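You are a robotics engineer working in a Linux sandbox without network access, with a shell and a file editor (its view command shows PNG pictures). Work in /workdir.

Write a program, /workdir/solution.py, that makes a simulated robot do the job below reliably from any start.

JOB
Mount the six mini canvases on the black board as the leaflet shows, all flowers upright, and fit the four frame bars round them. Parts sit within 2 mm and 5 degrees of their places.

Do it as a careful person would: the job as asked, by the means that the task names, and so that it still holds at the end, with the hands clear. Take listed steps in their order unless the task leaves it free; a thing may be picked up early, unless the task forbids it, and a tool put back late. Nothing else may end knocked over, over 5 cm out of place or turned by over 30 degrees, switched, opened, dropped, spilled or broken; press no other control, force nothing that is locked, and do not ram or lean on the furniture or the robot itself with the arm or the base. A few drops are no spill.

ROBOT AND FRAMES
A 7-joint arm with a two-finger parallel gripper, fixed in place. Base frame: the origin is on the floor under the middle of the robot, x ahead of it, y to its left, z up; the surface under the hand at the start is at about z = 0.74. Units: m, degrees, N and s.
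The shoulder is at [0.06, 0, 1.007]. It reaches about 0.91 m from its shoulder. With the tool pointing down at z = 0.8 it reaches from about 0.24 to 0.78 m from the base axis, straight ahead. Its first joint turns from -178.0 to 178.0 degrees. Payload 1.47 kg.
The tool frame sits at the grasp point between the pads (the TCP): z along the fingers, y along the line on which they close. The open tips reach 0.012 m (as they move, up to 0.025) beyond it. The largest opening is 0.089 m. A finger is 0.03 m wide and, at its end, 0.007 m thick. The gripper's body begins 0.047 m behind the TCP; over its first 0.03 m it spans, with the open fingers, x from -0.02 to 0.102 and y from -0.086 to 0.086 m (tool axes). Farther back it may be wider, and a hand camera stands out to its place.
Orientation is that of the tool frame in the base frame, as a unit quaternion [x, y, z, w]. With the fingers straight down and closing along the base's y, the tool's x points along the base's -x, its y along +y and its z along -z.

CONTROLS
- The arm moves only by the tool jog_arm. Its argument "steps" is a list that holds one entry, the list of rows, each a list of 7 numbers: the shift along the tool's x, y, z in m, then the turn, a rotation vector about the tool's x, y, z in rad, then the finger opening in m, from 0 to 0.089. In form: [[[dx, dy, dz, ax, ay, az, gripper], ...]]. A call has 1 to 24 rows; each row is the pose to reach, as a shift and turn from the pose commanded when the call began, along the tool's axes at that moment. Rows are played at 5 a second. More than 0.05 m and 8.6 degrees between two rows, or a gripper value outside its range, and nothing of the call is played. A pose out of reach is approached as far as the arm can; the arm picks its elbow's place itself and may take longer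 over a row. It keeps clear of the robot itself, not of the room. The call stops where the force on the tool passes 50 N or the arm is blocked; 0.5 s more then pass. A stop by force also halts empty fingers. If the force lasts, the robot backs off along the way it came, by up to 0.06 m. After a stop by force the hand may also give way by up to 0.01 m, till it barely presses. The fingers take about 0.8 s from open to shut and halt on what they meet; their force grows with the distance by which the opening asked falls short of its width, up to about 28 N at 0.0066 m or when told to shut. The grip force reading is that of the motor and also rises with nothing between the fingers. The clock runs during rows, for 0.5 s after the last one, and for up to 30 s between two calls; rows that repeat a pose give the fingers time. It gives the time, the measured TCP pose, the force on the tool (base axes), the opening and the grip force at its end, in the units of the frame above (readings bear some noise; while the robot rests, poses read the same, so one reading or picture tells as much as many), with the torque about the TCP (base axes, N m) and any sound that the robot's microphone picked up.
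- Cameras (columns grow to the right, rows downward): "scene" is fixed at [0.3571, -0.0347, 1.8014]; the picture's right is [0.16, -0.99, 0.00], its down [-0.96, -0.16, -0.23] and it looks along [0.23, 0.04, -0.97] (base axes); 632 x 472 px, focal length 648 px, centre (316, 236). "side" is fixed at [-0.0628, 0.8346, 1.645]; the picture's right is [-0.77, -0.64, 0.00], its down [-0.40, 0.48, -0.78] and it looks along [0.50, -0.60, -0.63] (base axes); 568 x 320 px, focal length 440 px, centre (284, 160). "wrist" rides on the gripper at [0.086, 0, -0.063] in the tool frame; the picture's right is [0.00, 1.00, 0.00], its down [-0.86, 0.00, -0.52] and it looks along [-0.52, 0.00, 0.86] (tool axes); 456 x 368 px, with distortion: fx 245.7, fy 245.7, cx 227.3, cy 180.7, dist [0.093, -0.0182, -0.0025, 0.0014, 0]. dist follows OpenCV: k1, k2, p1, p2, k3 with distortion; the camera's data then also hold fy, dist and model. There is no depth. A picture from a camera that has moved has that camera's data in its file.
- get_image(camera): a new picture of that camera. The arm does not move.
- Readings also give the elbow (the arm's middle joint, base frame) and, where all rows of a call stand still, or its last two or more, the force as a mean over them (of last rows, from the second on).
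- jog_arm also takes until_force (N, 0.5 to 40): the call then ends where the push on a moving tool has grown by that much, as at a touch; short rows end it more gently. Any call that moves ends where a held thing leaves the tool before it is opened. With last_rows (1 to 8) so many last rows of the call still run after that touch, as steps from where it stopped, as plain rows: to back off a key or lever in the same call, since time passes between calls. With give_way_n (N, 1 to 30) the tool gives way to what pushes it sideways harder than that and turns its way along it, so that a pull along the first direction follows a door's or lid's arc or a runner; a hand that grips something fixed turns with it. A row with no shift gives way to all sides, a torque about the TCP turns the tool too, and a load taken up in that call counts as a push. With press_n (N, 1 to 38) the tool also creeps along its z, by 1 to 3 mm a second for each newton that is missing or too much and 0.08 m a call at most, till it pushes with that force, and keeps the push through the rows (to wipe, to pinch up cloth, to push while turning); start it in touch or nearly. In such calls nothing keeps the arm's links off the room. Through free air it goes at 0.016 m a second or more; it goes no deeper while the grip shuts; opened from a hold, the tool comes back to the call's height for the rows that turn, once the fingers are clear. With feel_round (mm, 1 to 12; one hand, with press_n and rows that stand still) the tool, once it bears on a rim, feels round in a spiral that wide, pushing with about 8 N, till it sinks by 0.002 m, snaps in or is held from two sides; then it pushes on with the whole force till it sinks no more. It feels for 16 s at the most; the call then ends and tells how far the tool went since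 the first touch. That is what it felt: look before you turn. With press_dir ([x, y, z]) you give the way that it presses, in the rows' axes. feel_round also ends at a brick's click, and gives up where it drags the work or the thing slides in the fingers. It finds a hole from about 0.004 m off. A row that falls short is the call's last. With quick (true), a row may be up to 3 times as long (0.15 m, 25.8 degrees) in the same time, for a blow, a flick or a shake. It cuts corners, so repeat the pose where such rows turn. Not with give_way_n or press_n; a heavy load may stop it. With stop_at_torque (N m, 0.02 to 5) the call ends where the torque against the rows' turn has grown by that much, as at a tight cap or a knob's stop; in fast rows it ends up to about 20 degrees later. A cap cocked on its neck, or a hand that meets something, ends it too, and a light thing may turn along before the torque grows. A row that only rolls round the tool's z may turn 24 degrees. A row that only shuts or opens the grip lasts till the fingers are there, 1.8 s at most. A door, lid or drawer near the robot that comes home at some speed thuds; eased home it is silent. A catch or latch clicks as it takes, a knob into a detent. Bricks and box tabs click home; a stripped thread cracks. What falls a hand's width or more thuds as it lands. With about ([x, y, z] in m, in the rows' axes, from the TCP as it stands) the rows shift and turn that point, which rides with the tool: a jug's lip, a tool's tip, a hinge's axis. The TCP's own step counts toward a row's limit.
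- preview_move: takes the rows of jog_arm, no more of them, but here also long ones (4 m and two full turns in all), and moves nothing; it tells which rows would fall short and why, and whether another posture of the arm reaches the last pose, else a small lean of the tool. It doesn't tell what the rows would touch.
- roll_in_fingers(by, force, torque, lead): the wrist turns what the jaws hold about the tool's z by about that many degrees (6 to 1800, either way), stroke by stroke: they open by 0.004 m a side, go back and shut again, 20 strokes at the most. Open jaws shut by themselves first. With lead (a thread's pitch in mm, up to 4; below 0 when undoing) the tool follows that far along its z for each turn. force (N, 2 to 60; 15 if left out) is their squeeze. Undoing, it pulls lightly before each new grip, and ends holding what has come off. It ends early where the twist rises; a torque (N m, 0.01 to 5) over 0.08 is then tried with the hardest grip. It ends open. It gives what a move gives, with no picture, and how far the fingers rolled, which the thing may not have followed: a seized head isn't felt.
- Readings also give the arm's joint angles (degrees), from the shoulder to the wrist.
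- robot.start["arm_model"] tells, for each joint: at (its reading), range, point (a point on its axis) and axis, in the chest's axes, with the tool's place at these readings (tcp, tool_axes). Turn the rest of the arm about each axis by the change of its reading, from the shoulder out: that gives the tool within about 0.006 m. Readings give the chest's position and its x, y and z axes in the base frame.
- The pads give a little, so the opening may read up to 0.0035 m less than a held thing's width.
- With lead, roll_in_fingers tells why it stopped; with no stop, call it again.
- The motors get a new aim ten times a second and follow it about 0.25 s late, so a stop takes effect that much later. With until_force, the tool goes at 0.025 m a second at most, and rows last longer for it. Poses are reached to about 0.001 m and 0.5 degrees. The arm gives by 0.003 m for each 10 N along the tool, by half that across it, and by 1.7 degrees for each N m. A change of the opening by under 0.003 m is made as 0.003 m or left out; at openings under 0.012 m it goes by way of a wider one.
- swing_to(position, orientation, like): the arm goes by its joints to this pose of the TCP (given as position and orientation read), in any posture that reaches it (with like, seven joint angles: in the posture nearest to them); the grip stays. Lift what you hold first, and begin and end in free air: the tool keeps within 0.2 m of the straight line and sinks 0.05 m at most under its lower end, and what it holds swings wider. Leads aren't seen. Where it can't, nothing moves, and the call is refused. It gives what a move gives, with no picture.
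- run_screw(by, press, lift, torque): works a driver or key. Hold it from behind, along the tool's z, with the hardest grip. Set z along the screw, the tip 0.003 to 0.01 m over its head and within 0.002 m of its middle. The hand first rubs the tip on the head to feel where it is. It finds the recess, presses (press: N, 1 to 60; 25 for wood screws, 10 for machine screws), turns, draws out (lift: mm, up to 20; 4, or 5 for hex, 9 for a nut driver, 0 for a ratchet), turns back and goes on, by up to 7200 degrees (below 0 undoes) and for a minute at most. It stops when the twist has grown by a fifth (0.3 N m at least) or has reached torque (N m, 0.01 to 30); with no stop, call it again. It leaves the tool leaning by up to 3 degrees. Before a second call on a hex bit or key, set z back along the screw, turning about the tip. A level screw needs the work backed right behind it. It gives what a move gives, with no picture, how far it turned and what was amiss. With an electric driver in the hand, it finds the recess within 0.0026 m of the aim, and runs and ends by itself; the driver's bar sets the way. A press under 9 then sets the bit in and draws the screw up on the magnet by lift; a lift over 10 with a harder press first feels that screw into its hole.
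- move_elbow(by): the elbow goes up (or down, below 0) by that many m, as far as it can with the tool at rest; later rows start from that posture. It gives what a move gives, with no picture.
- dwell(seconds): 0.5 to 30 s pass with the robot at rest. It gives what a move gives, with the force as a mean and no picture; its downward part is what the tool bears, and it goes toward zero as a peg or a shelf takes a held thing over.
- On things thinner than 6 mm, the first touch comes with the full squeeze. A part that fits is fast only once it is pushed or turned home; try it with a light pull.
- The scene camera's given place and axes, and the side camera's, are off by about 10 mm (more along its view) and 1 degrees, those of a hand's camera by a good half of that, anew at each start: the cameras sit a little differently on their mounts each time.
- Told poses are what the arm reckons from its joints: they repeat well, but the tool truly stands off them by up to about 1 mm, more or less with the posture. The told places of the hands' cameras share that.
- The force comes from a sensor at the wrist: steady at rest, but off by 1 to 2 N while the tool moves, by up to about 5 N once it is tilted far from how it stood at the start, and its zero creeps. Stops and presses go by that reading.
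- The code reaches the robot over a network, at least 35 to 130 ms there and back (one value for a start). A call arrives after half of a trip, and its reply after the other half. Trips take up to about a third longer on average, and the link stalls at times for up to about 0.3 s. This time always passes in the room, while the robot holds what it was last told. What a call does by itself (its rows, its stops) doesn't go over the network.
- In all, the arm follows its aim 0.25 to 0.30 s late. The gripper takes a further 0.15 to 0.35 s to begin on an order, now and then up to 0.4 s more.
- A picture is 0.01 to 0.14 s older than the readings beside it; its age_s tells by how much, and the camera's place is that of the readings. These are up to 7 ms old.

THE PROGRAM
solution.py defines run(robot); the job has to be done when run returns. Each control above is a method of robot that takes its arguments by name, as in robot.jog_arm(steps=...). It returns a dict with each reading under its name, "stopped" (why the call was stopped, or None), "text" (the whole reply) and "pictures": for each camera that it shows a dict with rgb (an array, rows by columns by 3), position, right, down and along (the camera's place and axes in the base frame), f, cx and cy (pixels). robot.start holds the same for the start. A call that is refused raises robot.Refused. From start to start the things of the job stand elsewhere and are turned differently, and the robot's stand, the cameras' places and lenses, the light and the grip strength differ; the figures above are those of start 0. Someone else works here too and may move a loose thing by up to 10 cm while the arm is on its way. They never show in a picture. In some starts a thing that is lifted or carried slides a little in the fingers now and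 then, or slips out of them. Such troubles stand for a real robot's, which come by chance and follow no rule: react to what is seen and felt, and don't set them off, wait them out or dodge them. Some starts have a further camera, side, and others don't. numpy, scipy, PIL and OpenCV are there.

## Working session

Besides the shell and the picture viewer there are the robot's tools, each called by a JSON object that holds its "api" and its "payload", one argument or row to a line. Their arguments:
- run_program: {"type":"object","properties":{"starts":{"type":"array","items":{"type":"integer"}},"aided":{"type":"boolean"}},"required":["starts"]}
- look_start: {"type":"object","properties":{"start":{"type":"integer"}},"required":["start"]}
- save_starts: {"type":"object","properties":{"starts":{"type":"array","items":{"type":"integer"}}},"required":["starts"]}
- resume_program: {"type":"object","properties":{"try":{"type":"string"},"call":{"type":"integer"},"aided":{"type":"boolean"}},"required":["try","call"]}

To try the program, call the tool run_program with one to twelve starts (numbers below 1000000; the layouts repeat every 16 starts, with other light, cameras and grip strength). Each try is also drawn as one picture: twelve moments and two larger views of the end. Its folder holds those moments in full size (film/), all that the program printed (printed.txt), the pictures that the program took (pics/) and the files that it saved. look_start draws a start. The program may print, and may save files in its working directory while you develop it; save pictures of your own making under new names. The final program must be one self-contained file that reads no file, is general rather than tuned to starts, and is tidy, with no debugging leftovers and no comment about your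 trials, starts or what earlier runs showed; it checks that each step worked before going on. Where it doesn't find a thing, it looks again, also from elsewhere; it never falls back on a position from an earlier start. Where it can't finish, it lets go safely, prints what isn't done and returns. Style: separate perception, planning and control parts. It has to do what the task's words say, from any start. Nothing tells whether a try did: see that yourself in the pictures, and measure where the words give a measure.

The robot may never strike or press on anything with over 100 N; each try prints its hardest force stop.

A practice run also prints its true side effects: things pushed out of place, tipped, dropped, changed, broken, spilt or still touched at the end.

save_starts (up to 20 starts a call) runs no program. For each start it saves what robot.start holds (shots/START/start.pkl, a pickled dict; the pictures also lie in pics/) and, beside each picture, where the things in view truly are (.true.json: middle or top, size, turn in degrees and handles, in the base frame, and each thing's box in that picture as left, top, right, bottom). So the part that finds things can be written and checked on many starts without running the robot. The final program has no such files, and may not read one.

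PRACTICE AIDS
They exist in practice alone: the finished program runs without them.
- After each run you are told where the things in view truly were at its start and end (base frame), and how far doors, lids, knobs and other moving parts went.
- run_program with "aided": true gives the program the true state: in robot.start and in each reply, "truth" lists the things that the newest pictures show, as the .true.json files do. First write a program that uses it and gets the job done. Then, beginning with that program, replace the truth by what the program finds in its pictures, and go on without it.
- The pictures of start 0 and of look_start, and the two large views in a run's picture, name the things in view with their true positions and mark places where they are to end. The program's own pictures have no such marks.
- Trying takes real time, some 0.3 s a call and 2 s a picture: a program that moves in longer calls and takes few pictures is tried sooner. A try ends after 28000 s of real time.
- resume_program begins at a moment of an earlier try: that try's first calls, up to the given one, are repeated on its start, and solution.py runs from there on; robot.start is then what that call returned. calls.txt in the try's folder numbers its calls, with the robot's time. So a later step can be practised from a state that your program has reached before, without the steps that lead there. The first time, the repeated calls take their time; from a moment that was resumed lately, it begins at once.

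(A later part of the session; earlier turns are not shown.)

```bash
cd /workdir; ls -la . src dev runs; cat src/10_kit.py
```

```text
.:
total 44
drwxr-xr-x  9 agent agent 4096 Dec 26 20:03 .
drwxr-xr-x 22 root  root  4096 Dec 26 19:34 ..
drwxr-xr-x  2 agent agent 4096 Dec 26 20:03 dev
drwxr-xr-x  2 agent agent 4096 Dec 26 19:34 pics
drwxr-xr-x 14 agent agent 4096 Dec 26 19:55 runs
drwxr-xr-x 18 agent agent 4096 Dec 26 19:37 shots
-rw-r--r--  1 agent agent 2652 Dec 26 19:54 solution.py
drwxr-xr-x  2 agent agent 4096 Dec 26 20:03 src
drwxr-xr-x  3 agent agent 4096 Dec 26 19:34 start0
drwxr-xr-x  2 agent agent 4096 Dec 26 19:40 view

dev:
total 92
drwxr-xr-x 2 agent agent  4096 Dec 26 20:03 .
drwxr-xr-x 9 agent agent  4096 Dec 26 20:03 ..
-rw-r--r-- 1 agent agent  2295 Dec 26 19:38 base0.py
-rw-r--r-- 1 agent agent   346 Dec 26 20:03 build.py
-rw-r--r-- 1 agent agent  2527 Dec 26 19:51 core0.py
-rw-r--r-- 1 agent agent  1557 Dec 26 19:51 metro.py
-rw-r--r-- 1 agent agent  5184 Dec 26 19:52 metro2.py
-rw-r--r-- 1 agent agent  1291 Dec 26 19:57 metro3.py
-rw-r--r-- 1 agent agent  1303 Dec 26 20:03 off.py
-rw-r--r-- 1 agent agent 38800 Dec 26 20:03 prog.py
-rw-r--r-- 1 agent agent   885 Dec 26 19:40 sheet.py
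-rw-r--r-- 1 agent agent  1797 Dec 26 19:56 stats.py
-rw-r--r-- 1 agent agent  1140 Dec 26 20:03 t1.py

runs:
total 56
drwxr-xr-x 14 agent agent 4096 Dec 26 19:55 .
drwxr-xr-x  9 agent agent 4096 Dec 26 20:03 ..
drwxr-xr-x  3 agent agent 4096 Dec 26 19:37 002_start9
drwxr-xr-x  4 agent agent 4096 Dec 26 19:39 003_start0
drwxr-xr-x  4 agent agent 4096 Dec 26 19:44 004_start9
drwxr-xr-x  4 agent agent 4096 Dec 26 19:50 005_start9
drwxr-xr-x  4 agent agent 4096 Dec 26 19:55 006_start16
drwxr-xr-x  4 agent agent 4096 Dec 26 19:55 006_start17
drwxr-xr-x  4 agent agent 4096 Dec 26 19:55 006_start18
drwxr-xr-x  4 agent agent 4096 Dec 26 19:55 006_start19
drwxr-xr-x  4 agent agent 4096 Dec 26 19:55 006_start20
drwxr-xr-x  4 agent agent 4096 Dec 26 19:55 006_start21
drwxr-xr-x  4 agent agent 4096 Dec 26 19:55 006_start22
drwxr-xr-x  4 agent agent 4096 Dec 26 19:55 006_start23

src:
total 52
drwxr-xr-x 2 agent agent  4096 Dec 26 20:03 .
drwxr-xr-x 9 agent agent  4096 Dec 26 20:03 ..
-rw-r--r-- 1 agent agent 12110 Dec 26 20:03 10_kit.py
-rw-r--r-- 1 agent agent 13841 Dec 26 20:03 20_perception.py
-rw-r--r-- 1 agent agent 12849 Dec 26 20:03 30_detection.py
"""Mounts six mini canvases on a backing board and fits the four frame bars round them.

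Sections: geometry, the kit and the hand, perception, planning, control, the job.
Poses are 4 x 4 matrices; lengths are in metres and angles in degrees unless named otherwise.
"""
import itertools
from collections import namedtuple

import cv2
import numpy as np
from scipy.ndimage import gaussian_filter1d
from scipy.spatial.transform import Rotation


# ======================================================================================
# Geometry
# ======================================================================================

def pose(rotation=np.eye(3), place=(0.0, 0.0, 0.0)):
    matrix = np.eye(4)
    matrix[:3, :3], matrix[:3, 3] = rotation, place
    return matrix


def shift(x=0.0, y=0.0, z=0.0):
    return pose(place=(x, y, z))


def turn(axis, degrees):
    return pose(Rotation.from_euler(axis, degrees, degrees=True).as_matrix())


def twist(step):
    """The pose for a shift and a rotation vector in radians."""
    return pose(Rotation.from_rotvec(step[3:6]).as_matrix(), step[:3])


def untwist(matrix):
    return np.r_[matrix[:3, 3], Rotation.from_matrix(matrix[:3, :3]).as_rotvec()]


def invert(matrix):
    return pose(matrix[:3, :3].T, -matrix[:3, :3].T @ matrix[:3, 3])


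def carry(matrix, points):
    return np.asarray(points) @ matrix[:3, :3].T + matrix[:3, 3]


def carry_planes(matrix, planes):
    normals = planes[..., :3] @ matrix[:3, :3].T
    return np.concatenate([normals, (planes[..., 3] + normals @ matrix[:3, 3])[..., None]], -1)


def wrap(degrees):
    return (degrees + 180.0) % 360.0 - 180.0


def bearing(vector):
    return np.degrees(np.arctan2(vector[1], vector[0]))


def heading(matrix):
    return bearing(matrix[:3, 0])


def lean(matrix):
    """The angle between a pose's z axis and straight up."""
    return np.degrees(np.arccos(np.clip(matrix[2, 2], -1.0, 1.0)))


def apart(first, second):
    """The distance and the angle between two poses."""
    step = untwist(invert(first) @ second)
    return np.linalg.norm(step[:3]), np.degrees(np.linalg.norm(step[3:]))


def ramp(value, low, high):
    return np.clip((value - low) / (high - low), 0.0, 1.0)


def spread(x, y, z, roll, pitch, yaw):
    """Standard deviations of a pose, given in millimetres and degrees."""
    return np.r_[np.array([x, y, z]) / 1000.0, np.radians([roll, pitch, yaw])]


def lattice(xs, ys, zs):
    return np.array(list(itertools.product(xs, ys, zs)), float)


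def rectangle(length, width, x=0.0, y=0.0):
    return np.array([[-1, -1], [1, -1], [1, 1], [-1, 1]]) * [length / 2, width / 2] + [x, y]


def octagon(width, x, y):
    angles = np.arange(8) * np.pi / 4
    return np.c_[np.cos(angles), np.sin(angles)] * width / 2 / np.cos(np.pi / 8) + [x, y]


class Prism:
    """A convex solid: an anticlockwise outline drawn out along z, then put in its place."""

    MOST_FACES = 10

    def __init__(self, outline, bottom, top, place=np.eye(4)):
        outline = np.asarray(outline, float)
        n = len(outline)
        sides = np.roll(outline, -1, 0) - outline
        normals = np.c_[sides[:, 1], -sides[:, 0], np.zeros(n)] / np.linalg.norm(sides, axis=1)[:, None]
        planes = np.vstack([np.c_[normals, (normals[:, :2] * outline).sum(1)], [0, 0, 1, top], [0, 0, -1, -bottom]])
        self.planes = carry_planes(place, planes[np.minimum(np.arange(self.MOST_FACES), n + 1)])
        self.corners = carry(place, np.vstack([np.c_[outline, np.full(n, z)] for z in (top, bottom)]))
        self.edges = [edge for i, j in zip(range(n), np.roll(range(n), -1))
                      for edge in ((i, j, i, n), (j + n, i + n, i, n + 1), (j, j + n, i, j))]

    def outline_points(self, pitch):
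        runs = []
        for a, b, _, _ in self.edges:
            count = int(np.linalg.norm(self.corners[b] - self.corners[a]) / pitch) + 2
            runs.append(np.linspace(self.corners[a], self.corners[b], count))
        return np.vstack(runs)


def distance_outside(points, planes):
    """For each point, a lower bound of its distance from the nearest solid; below 0 inside one."""
    if not len(planes):
        return np.ones(len(points))
    heights = points @ planes[..., :3].reshape(-1, 3).T - planes[..., 3].ravel()
    return heights.reshape(len(points), *planes.shape[:2]).max(2).min(1)


def shadowed(points, planes, margin):
    """Which points a solid, grown by the margin, hides from an eye at the origin."""
    slope = np.einsum('nk,sfk->nsf', points, planes[..., :3])
    slope[slope == 0] = 1e-12
    crossing = (planes[..., 3] + margin) / slope
    enter = np.where(slope < 0, crossing, -np.inf).max(2)
    leave = np.where(slope > 0, crossing, np.inf).min(2)
    return ((enter < leave) & (enter < 1) & (leave > 0)).any(1)


class Shape:
    """Solids, with their edges cut into short pieces that can be looked for in a picture."""

    PIECE = 0.008
    SAMPLES = 5
    LISTS = ('points', 'faces', 'spans', 'weights', 'paints', 'planes', 'wire')

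    def __init__(self, **lists):
        self.__dict__.update(lists)

    @classmethod
    def of(cls, prism, paint, rim=1.0, crease=1.0, trim=0.0015):
        """Rim and crease weigh an edge when it is part of the outline, and when it lies inside it."""
        points, faces, spans = [], [], []
        for a, b, *pair in prism.edges:
            start, end = prism.corners[a], prism.corners[b]
            length = np.linalg.norm(end - start)
            direction = (end - start) / length
            cut = min(trim, 0.3 * length)
            count = max(1, round((length - 2 * cut) / cls.PIECE))
            steps = np.linspace(cut, length - cut, count * cls.SAMPLES).reshape(count, cls.SAMPLES, 1)
            points.append(start + steps * direction)
            faces += [prism.planes[pair]] * count
            on_face = [np.abs(prism.corners @ face[:3] - face[3]) < 1e-6 for face in prism.planes[pair]]
            across = np.linalg.norm(np.cross(prism.corners - start, direction), axis=1)
            spans += [[across[chosen].max() for chosen in on_face]] * count
        return cls(points=np.vstack(points), faces=np.array(faces), spans=np.array(spans),
                   weights=np.tile([rim, crease], (len(faces), 1)), paints=np.tile(paint, (len(faces), 1)),
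                   planes=prism.planes[None], wire=prism.outline_points(0.008))

    @classmethod
    def join(cls, shapes):
        return cls(**{name: np.concatenate([getattr(shape, name) for shape in shapes]) for name in cls.LISTS})

    def placed(self, matrix, weight=1.0):
        return Shape(points=carry(matrix, self.points), faces=carry_planes(matrix, self.faces), spans=self.spans,
                     weights=self.weights * weight, paints=self.paints,
                     planes=carry_planes(matrix, self.planes), wire=carry(matrix, self.wire))


# ======================================================================================
# The kit and the hand
# ======================================================================================

# A paint is a hue, its tolerance, and the saturations at which a colour fails and passes as it.
# They hold once a picture is balanced so that the table top has TABLE_COLOUR.
TABLE_COLOUR = np.array([0.70, 0.62, 0.48])
PAINTS = {
    'blue': (227, 22, 0.22, 0.40), 'teal': (182, 18, 0.12, 0.30), 'green': (119, 35, 0.15, 0.35),
    'pink': (332, 22, 0.12, 0.30), 'orange': (22, 9, 0.45, 0.68), 'yellow': (45, 7, 0.38, 0.60),
    'bar': (29, 8, 0.34, 0.45), 'dowel': (36, 15, 0.15, 0.28), 'slab': (0, 1e4, 0.26, 0.16),
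    'mat': (202, 35, 0.05, 0.11),
}

TABLE_GUESS = 0.74
MAT = 0.006
SLAB = (0.237, 0.211, 0.014)
BLOCK = (0.028, 0.048, 0.0128)
DOWEL = (0.0057, 0.0083)
CANVAS = (0.050, 0.070, 0.014)
CANVAS_SEAT = 0.0
BAR_WIDTH, BAR_HEIGHT = 0.016, 0.030
BAR_LENGTH = {'long': 0.237, 'short': 0.211}
HOLE_OFFSET = {'long': 0.080, 'short': 0.060}

# The leaflet's steps, and the places on the board (origin: the middle of its top; y: up the picture).
# A canvas has its origin in its middle and y towards the blossom; a bar has y towards its outer face.
CANVAS_ROWS = (('blue', 'teal', 'green'), ('pink', 'orange', 'yellow'))
COLOURS = CANVAS_ROWS[0] + CANVAS_ROWS[1]
STEPS = CANVAS_ROWS + (('long', 'long'), ('short', 'short'))
CELLS = {colour: (0.066 * (column - 1), 0.043 * (1 - 2 * row))
         for row, colours in enumerate(CANVAS_ROWS) for column, colour in enumerate(colours)}
SEATS = {colour: [shift(x, y, CANVAS_SEAT + CANVAS[2] / 2)] for colour, (x, y) in CELLS.items()}
SEATS['long'] = [turn('z', side) @ shift(0, 0.098, BAR_HEIGHT / 2) for side in (0, 180)]
SEATS['short'] = [turn('z', side) @ shift(0, 0.111, BAR_HEIGHT / 2) for side in (90, -90)]
DOWELS = [carry(seat, (end * HOLE_OFFSET[kind], 0, 0))[:2]
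          for kind in BAR_LENGTH for seat in SEATS[kind] for end in (-1, 1)]


def bar_prism(length):
    outer, inner, side = length / 2, length / 2 - BAR_WIDTH, BAR_WIDTH / 2
    return Prism([(-inner, -side), (inner, -side), (outer, side), (-outer, side)], -BAR_HEIGHT / 2, BAR_HEIGHT / 2)


SHAPES = {colour: Shape.of(Prism(rectangle(*CANVAS[:2]), -CANVAS[2] / 2, CANVAS[2] / 2), PAINTS[colour], crease=0.6)
          for colour in COLOURS}
SHAPES.update({kind: Shape.of(bar_prism(length), PAINTS['bar']) for kind, length in BAR_LENGTH.items()})
SLAB_SHAPE = Shape.of(Prism(rectangle(*SLAB[:2]), -SLAB[2], 0), PAINTS['slab'], crease=0.0)
BLOCK_SHAPES = [Shape.of(Prism(rectangle(*BLOCK[:2], x, y), 0, BLOCK[2]), PAINTS['dowel'], crease=0.0, trim=0.003)
                for x, y in CELLS.values()]
DOWEL_SHAPES = [Shape.of(Prism(octagon(DOWEL[0], x, y), 0, DOWEL[1]), PAINTS['dowel'], rim=2.0, crease=0.0)
                for x, y in DOWELS]
BARE_BOARD = Shape.join([SLAB_SHAPE] + BLOCK_SHAPES + DOWEL_SHAPES)

LEAFLET = (0.42, 0.193, 0.265)
LEAFLET_LEAN = 26.0
ACROSS_X = pose(np.array([[0, 0, 1], [1, 0, 0], [0, 1, 0]]))
WIDE_OPEN = 0.089
PAD_WIDTH = 0.030


def leaflet_prism(foot):
    """The leaflet, from the middle of its front foot edge (x along that edge, y towards its back)."""
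    width, depth, height = LEAFLET
    side = [(0, 0), (depth, 0), (depth, height), (height * np.tan(np.radians(LEAFLET_LEAN)), height)]
    return Prism(side, -width / 2, width / 2, foot @ ACROSS_X)


def tip_reach(opening):
    """How far the finger tips stand beyond the TCP."""
    return np.interp(opening, [0.0, 0.03, 0.04, 0.05, 0.06, 0.075, 0.089],
                     [0.025, 0.025, 0.024, 0.0228, 0.021, 0.017, 0.012])


def finger_prisms(opening):
    """Tip, finger and linkage of either side, in the tool frame."""
    inner, tip = opening / 2, tip_reach(opening)
    knee = 0.064 + 0.25 * opening
    sides = [([(inner, tip - 0.008), (inner + 0.007, tip - 0.008), (inner + 0.007, tip), (inner, tip)], 0.015),
             ([(inner, tip - 0.045), (inner + 0.013, tip - 0.045), (inner + 0.011, tip - 0.008),
               (inner, tip - 0.008)], 0.015),
             ([(0.01, -0.08), (knee, -0.08), (knee, -0.045), (inner + 0.013, tip - 0.040),
               (inner, tip - 0.040)], 0.017)]
    return [Prism(side, -half, half, turn('z', angle) @ ACROSS_X) for side, half in sides for angle in (0, 180)]


HAND_BODY = [Prism(rectangle(0.076, 0.104), -0.20, -0.047), Prism(rectangle(0.05, 0.07, -0.035), -0.125, -0.075),
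             Prism(rectangle(0.08, 0.036, 0.068), -0.11, -0.045), Prism(octagon(0.14, 0, 0), -0.32, -0.16)]


def is_bar(kind):
    return kind in BAR_LENGTH


def part_name(kind):
    return f'{kind} frame bar' if is_bar(kind) else f'{kind} canvas'


class Part:
    """A canvas or a bar: where it was last seen and, once it is fitted, its seat on the board."""

    def __init__(self, kind, place, score=0.0):
        self.kind, self.pose, self.score = kind, place, score
        self.shape = SHAPES[kind]
        self.seat = None
        self.on_board = None

    @property
    def planes(self):
        return carry_planes(self.pose, self.shape.planes)

    def overlaps(self, other):
        return distance_outside(carry(self.pose, self.shape.wire * [0.9, 0.5, 0.5]), other.planes).min() < -0.001
```

```bash
cd /workdir; cat src/20_perception.py
```

```text
# ======================================================================================
# Perception: pictures and edge fitting
# ======================================================================================

NO_SOLIDS = np.zeros((0, Prism.MOST_FACES, 4))
Pieces = namedtuple('Pieces', 'points pixels normals weights paints is_rim')
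Fit = namedtuple('Fit', 'pose score support')


def to_hsv(rgb):
    return cv2.cvtColor(np.ascontiguousarray(np.maximum(rgb, 0), np.float32), cv2.COLOR_RGB2HSV)


def likeness(hsv, paint):
    """How well colours pass as a paint, from 0 to 1."""
    hue, tolerance, fails, passes = np.moveaxis(np.asarray(paint, np.float32), -1, 0)
    return np.exp(-(wrap(hsv[..., 0] - hue) / tolerance) ** 4) * ramp(hsv[..., 1], fails, passes)


def contrast_features(rgb):
    """Channels in which changes of colour count more than changes of shade."""
    red, green, blue = np.moveaxis(np.log(np.maximum(rgb, 0) + 0.07), -1, 0)
    return np.stack([red - green, 0.7 * (blue - green), 0.2 * (red + green + blue)], -1)


def sample(image, pixels):
    grid = pixels.reshape(len(pixels), -1, 2).astype(np.float32)
    values = cv2.remap(image, grid[..., 0], grid[..., 1], cv2.INTER_LINEAR, borderMode=cv2.BORDER_REPLICATE)
    return values.reshape(pixels.shape[:-1] + image.shape[2:])


class Camera:
    """The wrist camera: its lens, its colour balance and its place on the tool."""

    def __init__(self, shot, tool):
        self.focal = np.array([shot['f'], shot.get('fy', shot['f'])])
        self.centre = np.array([shot['cx'], shot['cy']])
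        self.distortion = np.array(shot.get('dist', np.zeros(5)), float)
        self.size = np.array(shot['rgb'].shape[1::-1])
        axes = Rotation.from_matrix(np.column_stack([shot['right'], shot['down'], shot['along']])).as_matrix()
        self.mount = invert(tool) @ pose(axes, shot['position'])
        self.mount_doubt = 0.010
        rgb = shot['rgb'].astype(np.float32) / 255
        hue, saturation, value = np.moveaxis(to_hsv(rgb), -1, 0)
        table = (hue > 15) & (hue < 70) & (saturation > 0.12) & (saturation < 0.5) & (value > 0.3)
        self.balance = TABLE_COLOUR / np.median(rgb[table], 0) if table.mean() > 0.05 else np.ones(3)

    def project(self, points):
        depth = np.maximum(points[..., 2], 1e-3)
        x, y = np.clip(points[..., 0] / depth, -1.4, 1.4), np.clip(points[..., 1] / depth, -1.4, 1.4)
        k1, k2, p1, p2, k3 = self.distortion
        r2 = x * x + y * y
        radial = 1 + r2 * (k1 + r2 * (k2 + r2 * k3))
        return np.stack([x * radial + 2 * p1 * x * y + p2 * (r2 + 2 * x * x),
                         y * radial + p1 * (r2 + 2 * y * y) + 2 * p2 * x * y], -1) * self.focal + self.centre

    def covers(self, pixels, border):
        return ((pixels >= border) & (pixels <= self.size - 1 - border)).all(-1)


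class Picture:
    """A wrist picture, with the tool's pose and opening at the time."""

    def __init__(self, shot, camera, tool, opening):
        self.camera, self.tool = camera, tool
        self.rgb = (shot['rgb'] * camera.balance / 255).astype(np.float32)
        self.hsv = to_hsv(cv2.GaussianBlur(self.rgb, (0, 0), 0.7))
        self.fingers = np.array([prism.planes for prism in finger_prisms(opening)])
        smooth = cv2.GaussianBlur(contrast_features(self.rgb), (0, 0), 0.9)
        dy, dx = np.gradient(smooth, axis=(0, 1))
        self.gradients = np.stack([(dx * dx).sum(2), (dx * dy).sum(2), (dy * dy).sum(2)], -1)

    @property
    def eye(self):
        return self.tool @ self.camera.mount

    def pixels(self, points):
        return self.camera.project(carry(invert(self.eye), points))

    def sees(self, points, solids=NO_SOLIDS, border=3):
        """Which points are in the picture and behind neither a finger nor one of the solids."""
        to_eye = invert(self.eye)
        local = carry(to_eye, points)
        seen = self.camera.covers(self.camera.project(local), border) & (local[:, 2] > 0.02)
        fingers = carry_planes(invert(self.camera.mount), self.fingers)
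        seen[seen] = ~shadowed(local[seen], fingers, self.camera.mount_doubt)
        if len(solids):
            seen[seen] = ~shadowed(local[seen], carry_planes(to_eye, solids), 0.001)
        return seen

    def pieces(self, shape, place, solids, border=4):
        """The pieces of a shape's edges that this picture should show."""
        to_eye = invert(self.eye) @ place
        eye = invert(to_eye)[:3, 3]
        above = shape.faces[..., :3] @ eye - shape.faces[..., 3]
        facing = (above > 0).sum(1)
        weights = np.where(facing == 2, shape.weights[:, 1], shape.weights[:, 0]) * (facing > 0)
        middles = shape.points.mean(1)
        face_pixels = above * shape.spans * self.camera.focal[0] / ((middles - eye) ** 2).sum(1)[:, None]
        weights = weights * np.where(((face_pixels > 0.6) & (face_pixels < 2.5)).any(1), 0.3, 1.0)
        keep = np.nonzero(weights > 0)[0]
        for end in (0, -1):
            keep = keep[self.sees(carry(place, shape.points[keep, end]), solids, border)]
        if len(shape.planes) > 1:
            keep = keep[~shadowed(carry(to_eye, middles[keep]), carry_planes(to_eye, shape.planes), -0.0003)]
        pixels = self.camera.project(carry(to_eye, shape.points[keep]))
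        run = pixels[:, -1] - pixels[:, 0]
        length = np.linalg.norm(run, axis=1) + 1e-9
        normals = run[:, ::-1] * [1, -1] / length[:, None]
        inward = self.camera.project(carry(to_eye, middles[keep] - 1e-4 * shape.faces[keep, :, :3].sum(1)))
        outward = ((inward - self.camera.project(carry(to_eye, middles[keep]))) * normals).sum(1) < 0
        return Pieces(middles[keep], pixels, np.where(outward[:, None], normals, -normals),
                      weights[keep] * np.minimum(length / 6, 1), shape.paints[keep], facing[keep] == 1)

    def edge_offsets(self, pieces, reach):
        """How many pixels along its normal each piece's edge lies, and how clear that edge is."""
        step, side = 0.5, 5
        offsets = np.arange(-round(reach / step) - side, round(reach / step) + side + 1) * step
        rows = np.arange(len(pieces.points))
        lines = pieces.pixels[:, :, None] + pieces.normals[:, None, None] * offsets[:, None]
        profile = sample(self.rgb, lines).mean(1)
        slope = np.linalg.norm(gaussian_filter1d(contrast_features(profile), 1.7, 1, 1, mode='nearest'), axis=2) / step
        like = gaussian_filter1d(likeness(to_hsv(profile), pieces.paints[:, None]), 1.5, 1, mode='nearest')
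        inside, outside = np.roll(like, 4, 1), np.roll(like, -4, 1)
        rim = np.where(pieces.is_rim[:, None], 1 - 0.5 * outside, 0.4 + 0.4 * outside)
        clarity = slope * (0.3 + 0.7 * inside) * rim
        peaks = (slope >= np.roll(slope, 1, 1)) & (slope >= np.roll(slope, -1, 1)) & (np.abs(offsets) <= reach)
        best = np.argmax(np.sqrt(clarity) * peaks * np.exp(-0.5 * (offsets / reach) ** 2), 1)
        found = peaks[rows, best]
        best = np.clip(best, side, len(offsets) - 1 - side)
        jump = profile[rows, best + 4] - profile[rows, best - 4]
        rise = gaussian_filter1d((profile * jump[:, None]).sum(2), 1.3, 1, 1, mode='nearest')
        top = best + np.argmax(rise[rows[:, None], best[:, None] + np.arange(-2, 3)], 1) - 2
        before, at, after = (rise[rows, top + k] for k in (-1, 0, 1))
        fine = np.clip((before - after) / np.minimum(2 * (before - 2 * at + after), -1e-12), -0.5, 0.5)
        return offsets[top] + fine * step, clarity[rows, best] * found

    def edge_evidence(self, pieces, places):
        """For many poses at once: how much of an edge there is under the pieces."""
        to_eye = invert(self.eye) @ places
        local = np.einsum('pij,nj->pni', to_eye[:, :3, :3], pieces.points) + to_eye[:, None, :3, 3]
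        xx, xy, yy = np.moveaxis(sample(self.gradients, self.camera.project(local)), -1, 0)
        nx, ny = pieces.normals.T
        across = np.maximum(xx * nx * nx + 2 * xy * nx * ny + yy * ny * ny, 0)
        edge = np.maximum(np.sqrt(across) - 1.5 * np.sqrt(np.maximum(xx + yy - across, 0)), 0)
        return (edge / (edge + 0.04) - 0.3) @ pieces.weights


def match_edges(picture, shape, place, solids, reach):
    """Pairs a shape's pieces with edges; gives the pieces, the lines they belong on, and the trust in each."""
    pieces = picture.pieces(shape, place, solids)
    if not len(pieces.points):
        return pieces, np.zeros(0), np.zeros(0)
    offsets, clarity = picture.edge_offsets(pieces, reach)
    lines = (pieces.pixels.mean(1) * pieces.normals).sum(1) + offsets
    return pieces, lines, ramp(clarity, 0.010, 0.035)


def edge_errors(camera, to_eye, match):
    pieces, lines, _ = match
    return (camera.project(carry(to_eye, pieces.points)) * pieces.normals).sum(1) - lines


def robust_solve(errors, weights, guess, sigma, scale):
    """Minimises weighted pixel errors, discounting those beyond the scale, with a prior about zero."""
    for _ in range(3):
        now = errors(guess)
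        slopes = np.array([errors(guess + 1e-6 * unit) - now for unit in np.eye(len(guess))]).T / 1e-6
        trust = weights / (1 + (now / scale) ** 2) / (1.5 * scale) ** 2
        normal = slopes.T @ (slopes * trust[:, None]) + np.diag(sigma ** -2.0)
        guess = guess - np.linalg.solve(normal, slopes.T @ (trust * now) + guess / sigma ** 2)
    return guess


def rate(shape, place, pictures, solids=NO_SOLIDS):
    """Scores a pose by the edges that bear it out against those that are missing."""
    borne, total = 0.0, 1e-9
    for picture in pictures:
        match = match_edges(picture, shape, place, solids, 2.0)
        errors = edge_errors(picture.camera, invert(picture.eye) @ place, match)
        borne += (match[0].weights * match[2] * ramp(np.abs(errors), 1.8, 0.7)).sum()
        total += match[0].weights.sum()
    return Fit(place, 2 * borne - total, borne / total if total > 4 else 0.0)


def fit(shape, start, pictures, sigma, solids=NO_SOLIDS, reaches=(5, 3, 2, 1.5), prior=None):
    """Moves a shape from its start until its edges lie on those in the pictures."""
    prior = start if prior is None else prior
    step = untwist(invert(prior) @ start)
    views = [invert(picture.eye) @ prior for picture in pictures]
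    camera = pictures[0].camera
    for reach in reaches:
        matches = [match_edges(picture, shape, prior @ twist(step), solids, reach) for picture in pictures]
        weights = np.concatenate([match[0].weights * match[2] for match in matches])

        def errors(guess):
            moved = twist(guess)
            return np.concatenate([edge_errors(camera, view @ moved, match) for view, match in zip(views, matches)])

        step = robust_solve(errors, weights, step, sigma, reach / 3)
    return rate(shape, prior @ twist(step), pictures, solids)


def sweep(shape, start, steps, pictures, solids=NO_SOLIDS, only=None):
    """Tries many small moves of a shape; gives the poses and their evidence, the best first."""
    moves = np.tile(np.eye(4), (len(steps), 1, 1))
    moves[:, :3, :3], moves[:, :3, 3] = Rotation.from_rotvec(steps[:, 3:]).as_matrix(), steps[:, :3]
    places = start @ moves
    evidence = np.zeros(len(places))
    for picture in pictures:
        pieces = picture.pieces(shape, start, solids)
        if only is not None:
            pieces = Pieces(*(values[only(pieces.points)] for values in pieces))
        if len(pieces.points):
            evidence += picture.edge_evidence(pieces, places)
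    order = np.argsort(-evidence)
    return places[order], evidence[order]


def steps_of(x=(0,), y=(0,), z=(0,), roll=(0,), pitch=(0,), yaw=(0,)):
    """Every combination of these shifts in millimetres and turns in degrees."""
    return np.array(list(itertools.product(x, y, z, roll, pitch, yaw)), float) * spread(1, 1, 1, 1, 1, 1)


def distinct(places, count, distance=0.003, angle=3.0):
    """The first few poses that differ from each other."""
    chosen = []
    for place in places[:200]:
        if all(np.any(np.array(apart(place, other)) > (distance, angle)) for other in chosen):
            chosen.append(place)
            if len(chosen) == count:
                break
    return chosen


def best_of(fits):
    return max(fits, key=lambda found: found.score, default=Fit(None, -np.inf, 0.0))


def calibrate(pictures, sightings):
    """Finds the camera's true mount from pictures of the board; gives the board's pose.

    A sighting is the board's pose in one picture's camera frame.
    """
    camera = pictures[0].camera
    told = camera.mount
    board = pictures[-1].eye @ sightings[-1]
    board = shift(*board[:3, 3]) @ turn('z', heading(board))
    sigma = np.r_[spread(8, 8, 8, 1, 1, 1), spread(30, 30, 15, 0.2, 0.2, 5),
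                  np.tile(spread(0.2, 0.2, 0.2, 0.06, 0.06, 0.06), len(pictures))]

    def views(guess):
        mount, place = told @ twist(guess[:6]), board @ twist(guess[6:12])
        return [invert(picture.tool @ twist(slack) @ mount) @ place
                for picture, slack in zip(pictures, guess[12:].reshape(-1, 6))]

    guess = np.zeros(len(sigma))
    matches = [match_edges(picture, BARE_BOARD, picture.eye @ sighting, NO_SOLIDS, 1.5)
               for picture, sighting in zip(pictures, sightings)]
    weights = np.concatenate([match[0].weights * match[2] for match in matches])

    def errors(values):
        return np.concatenate([edge_errors(camera, view, match) for view, match in zip(views(values), matches)])

    for scale in (10.0, 2.0, 0.5):
        guess = robust_solve(errors, weights, guess, sigma, scale)
    slack = np.abs(guess[12:].reshape(-1, 6)[:, :3]).max()
    misfit = np.average(np.minimum(np.abs(errors(guess)), 2), weights=weights + 1e-9)
    return told @ twist(guess[:6]), board @ twist(guess[6:12]), slack < 0.0012 and misfit < 0.6
```

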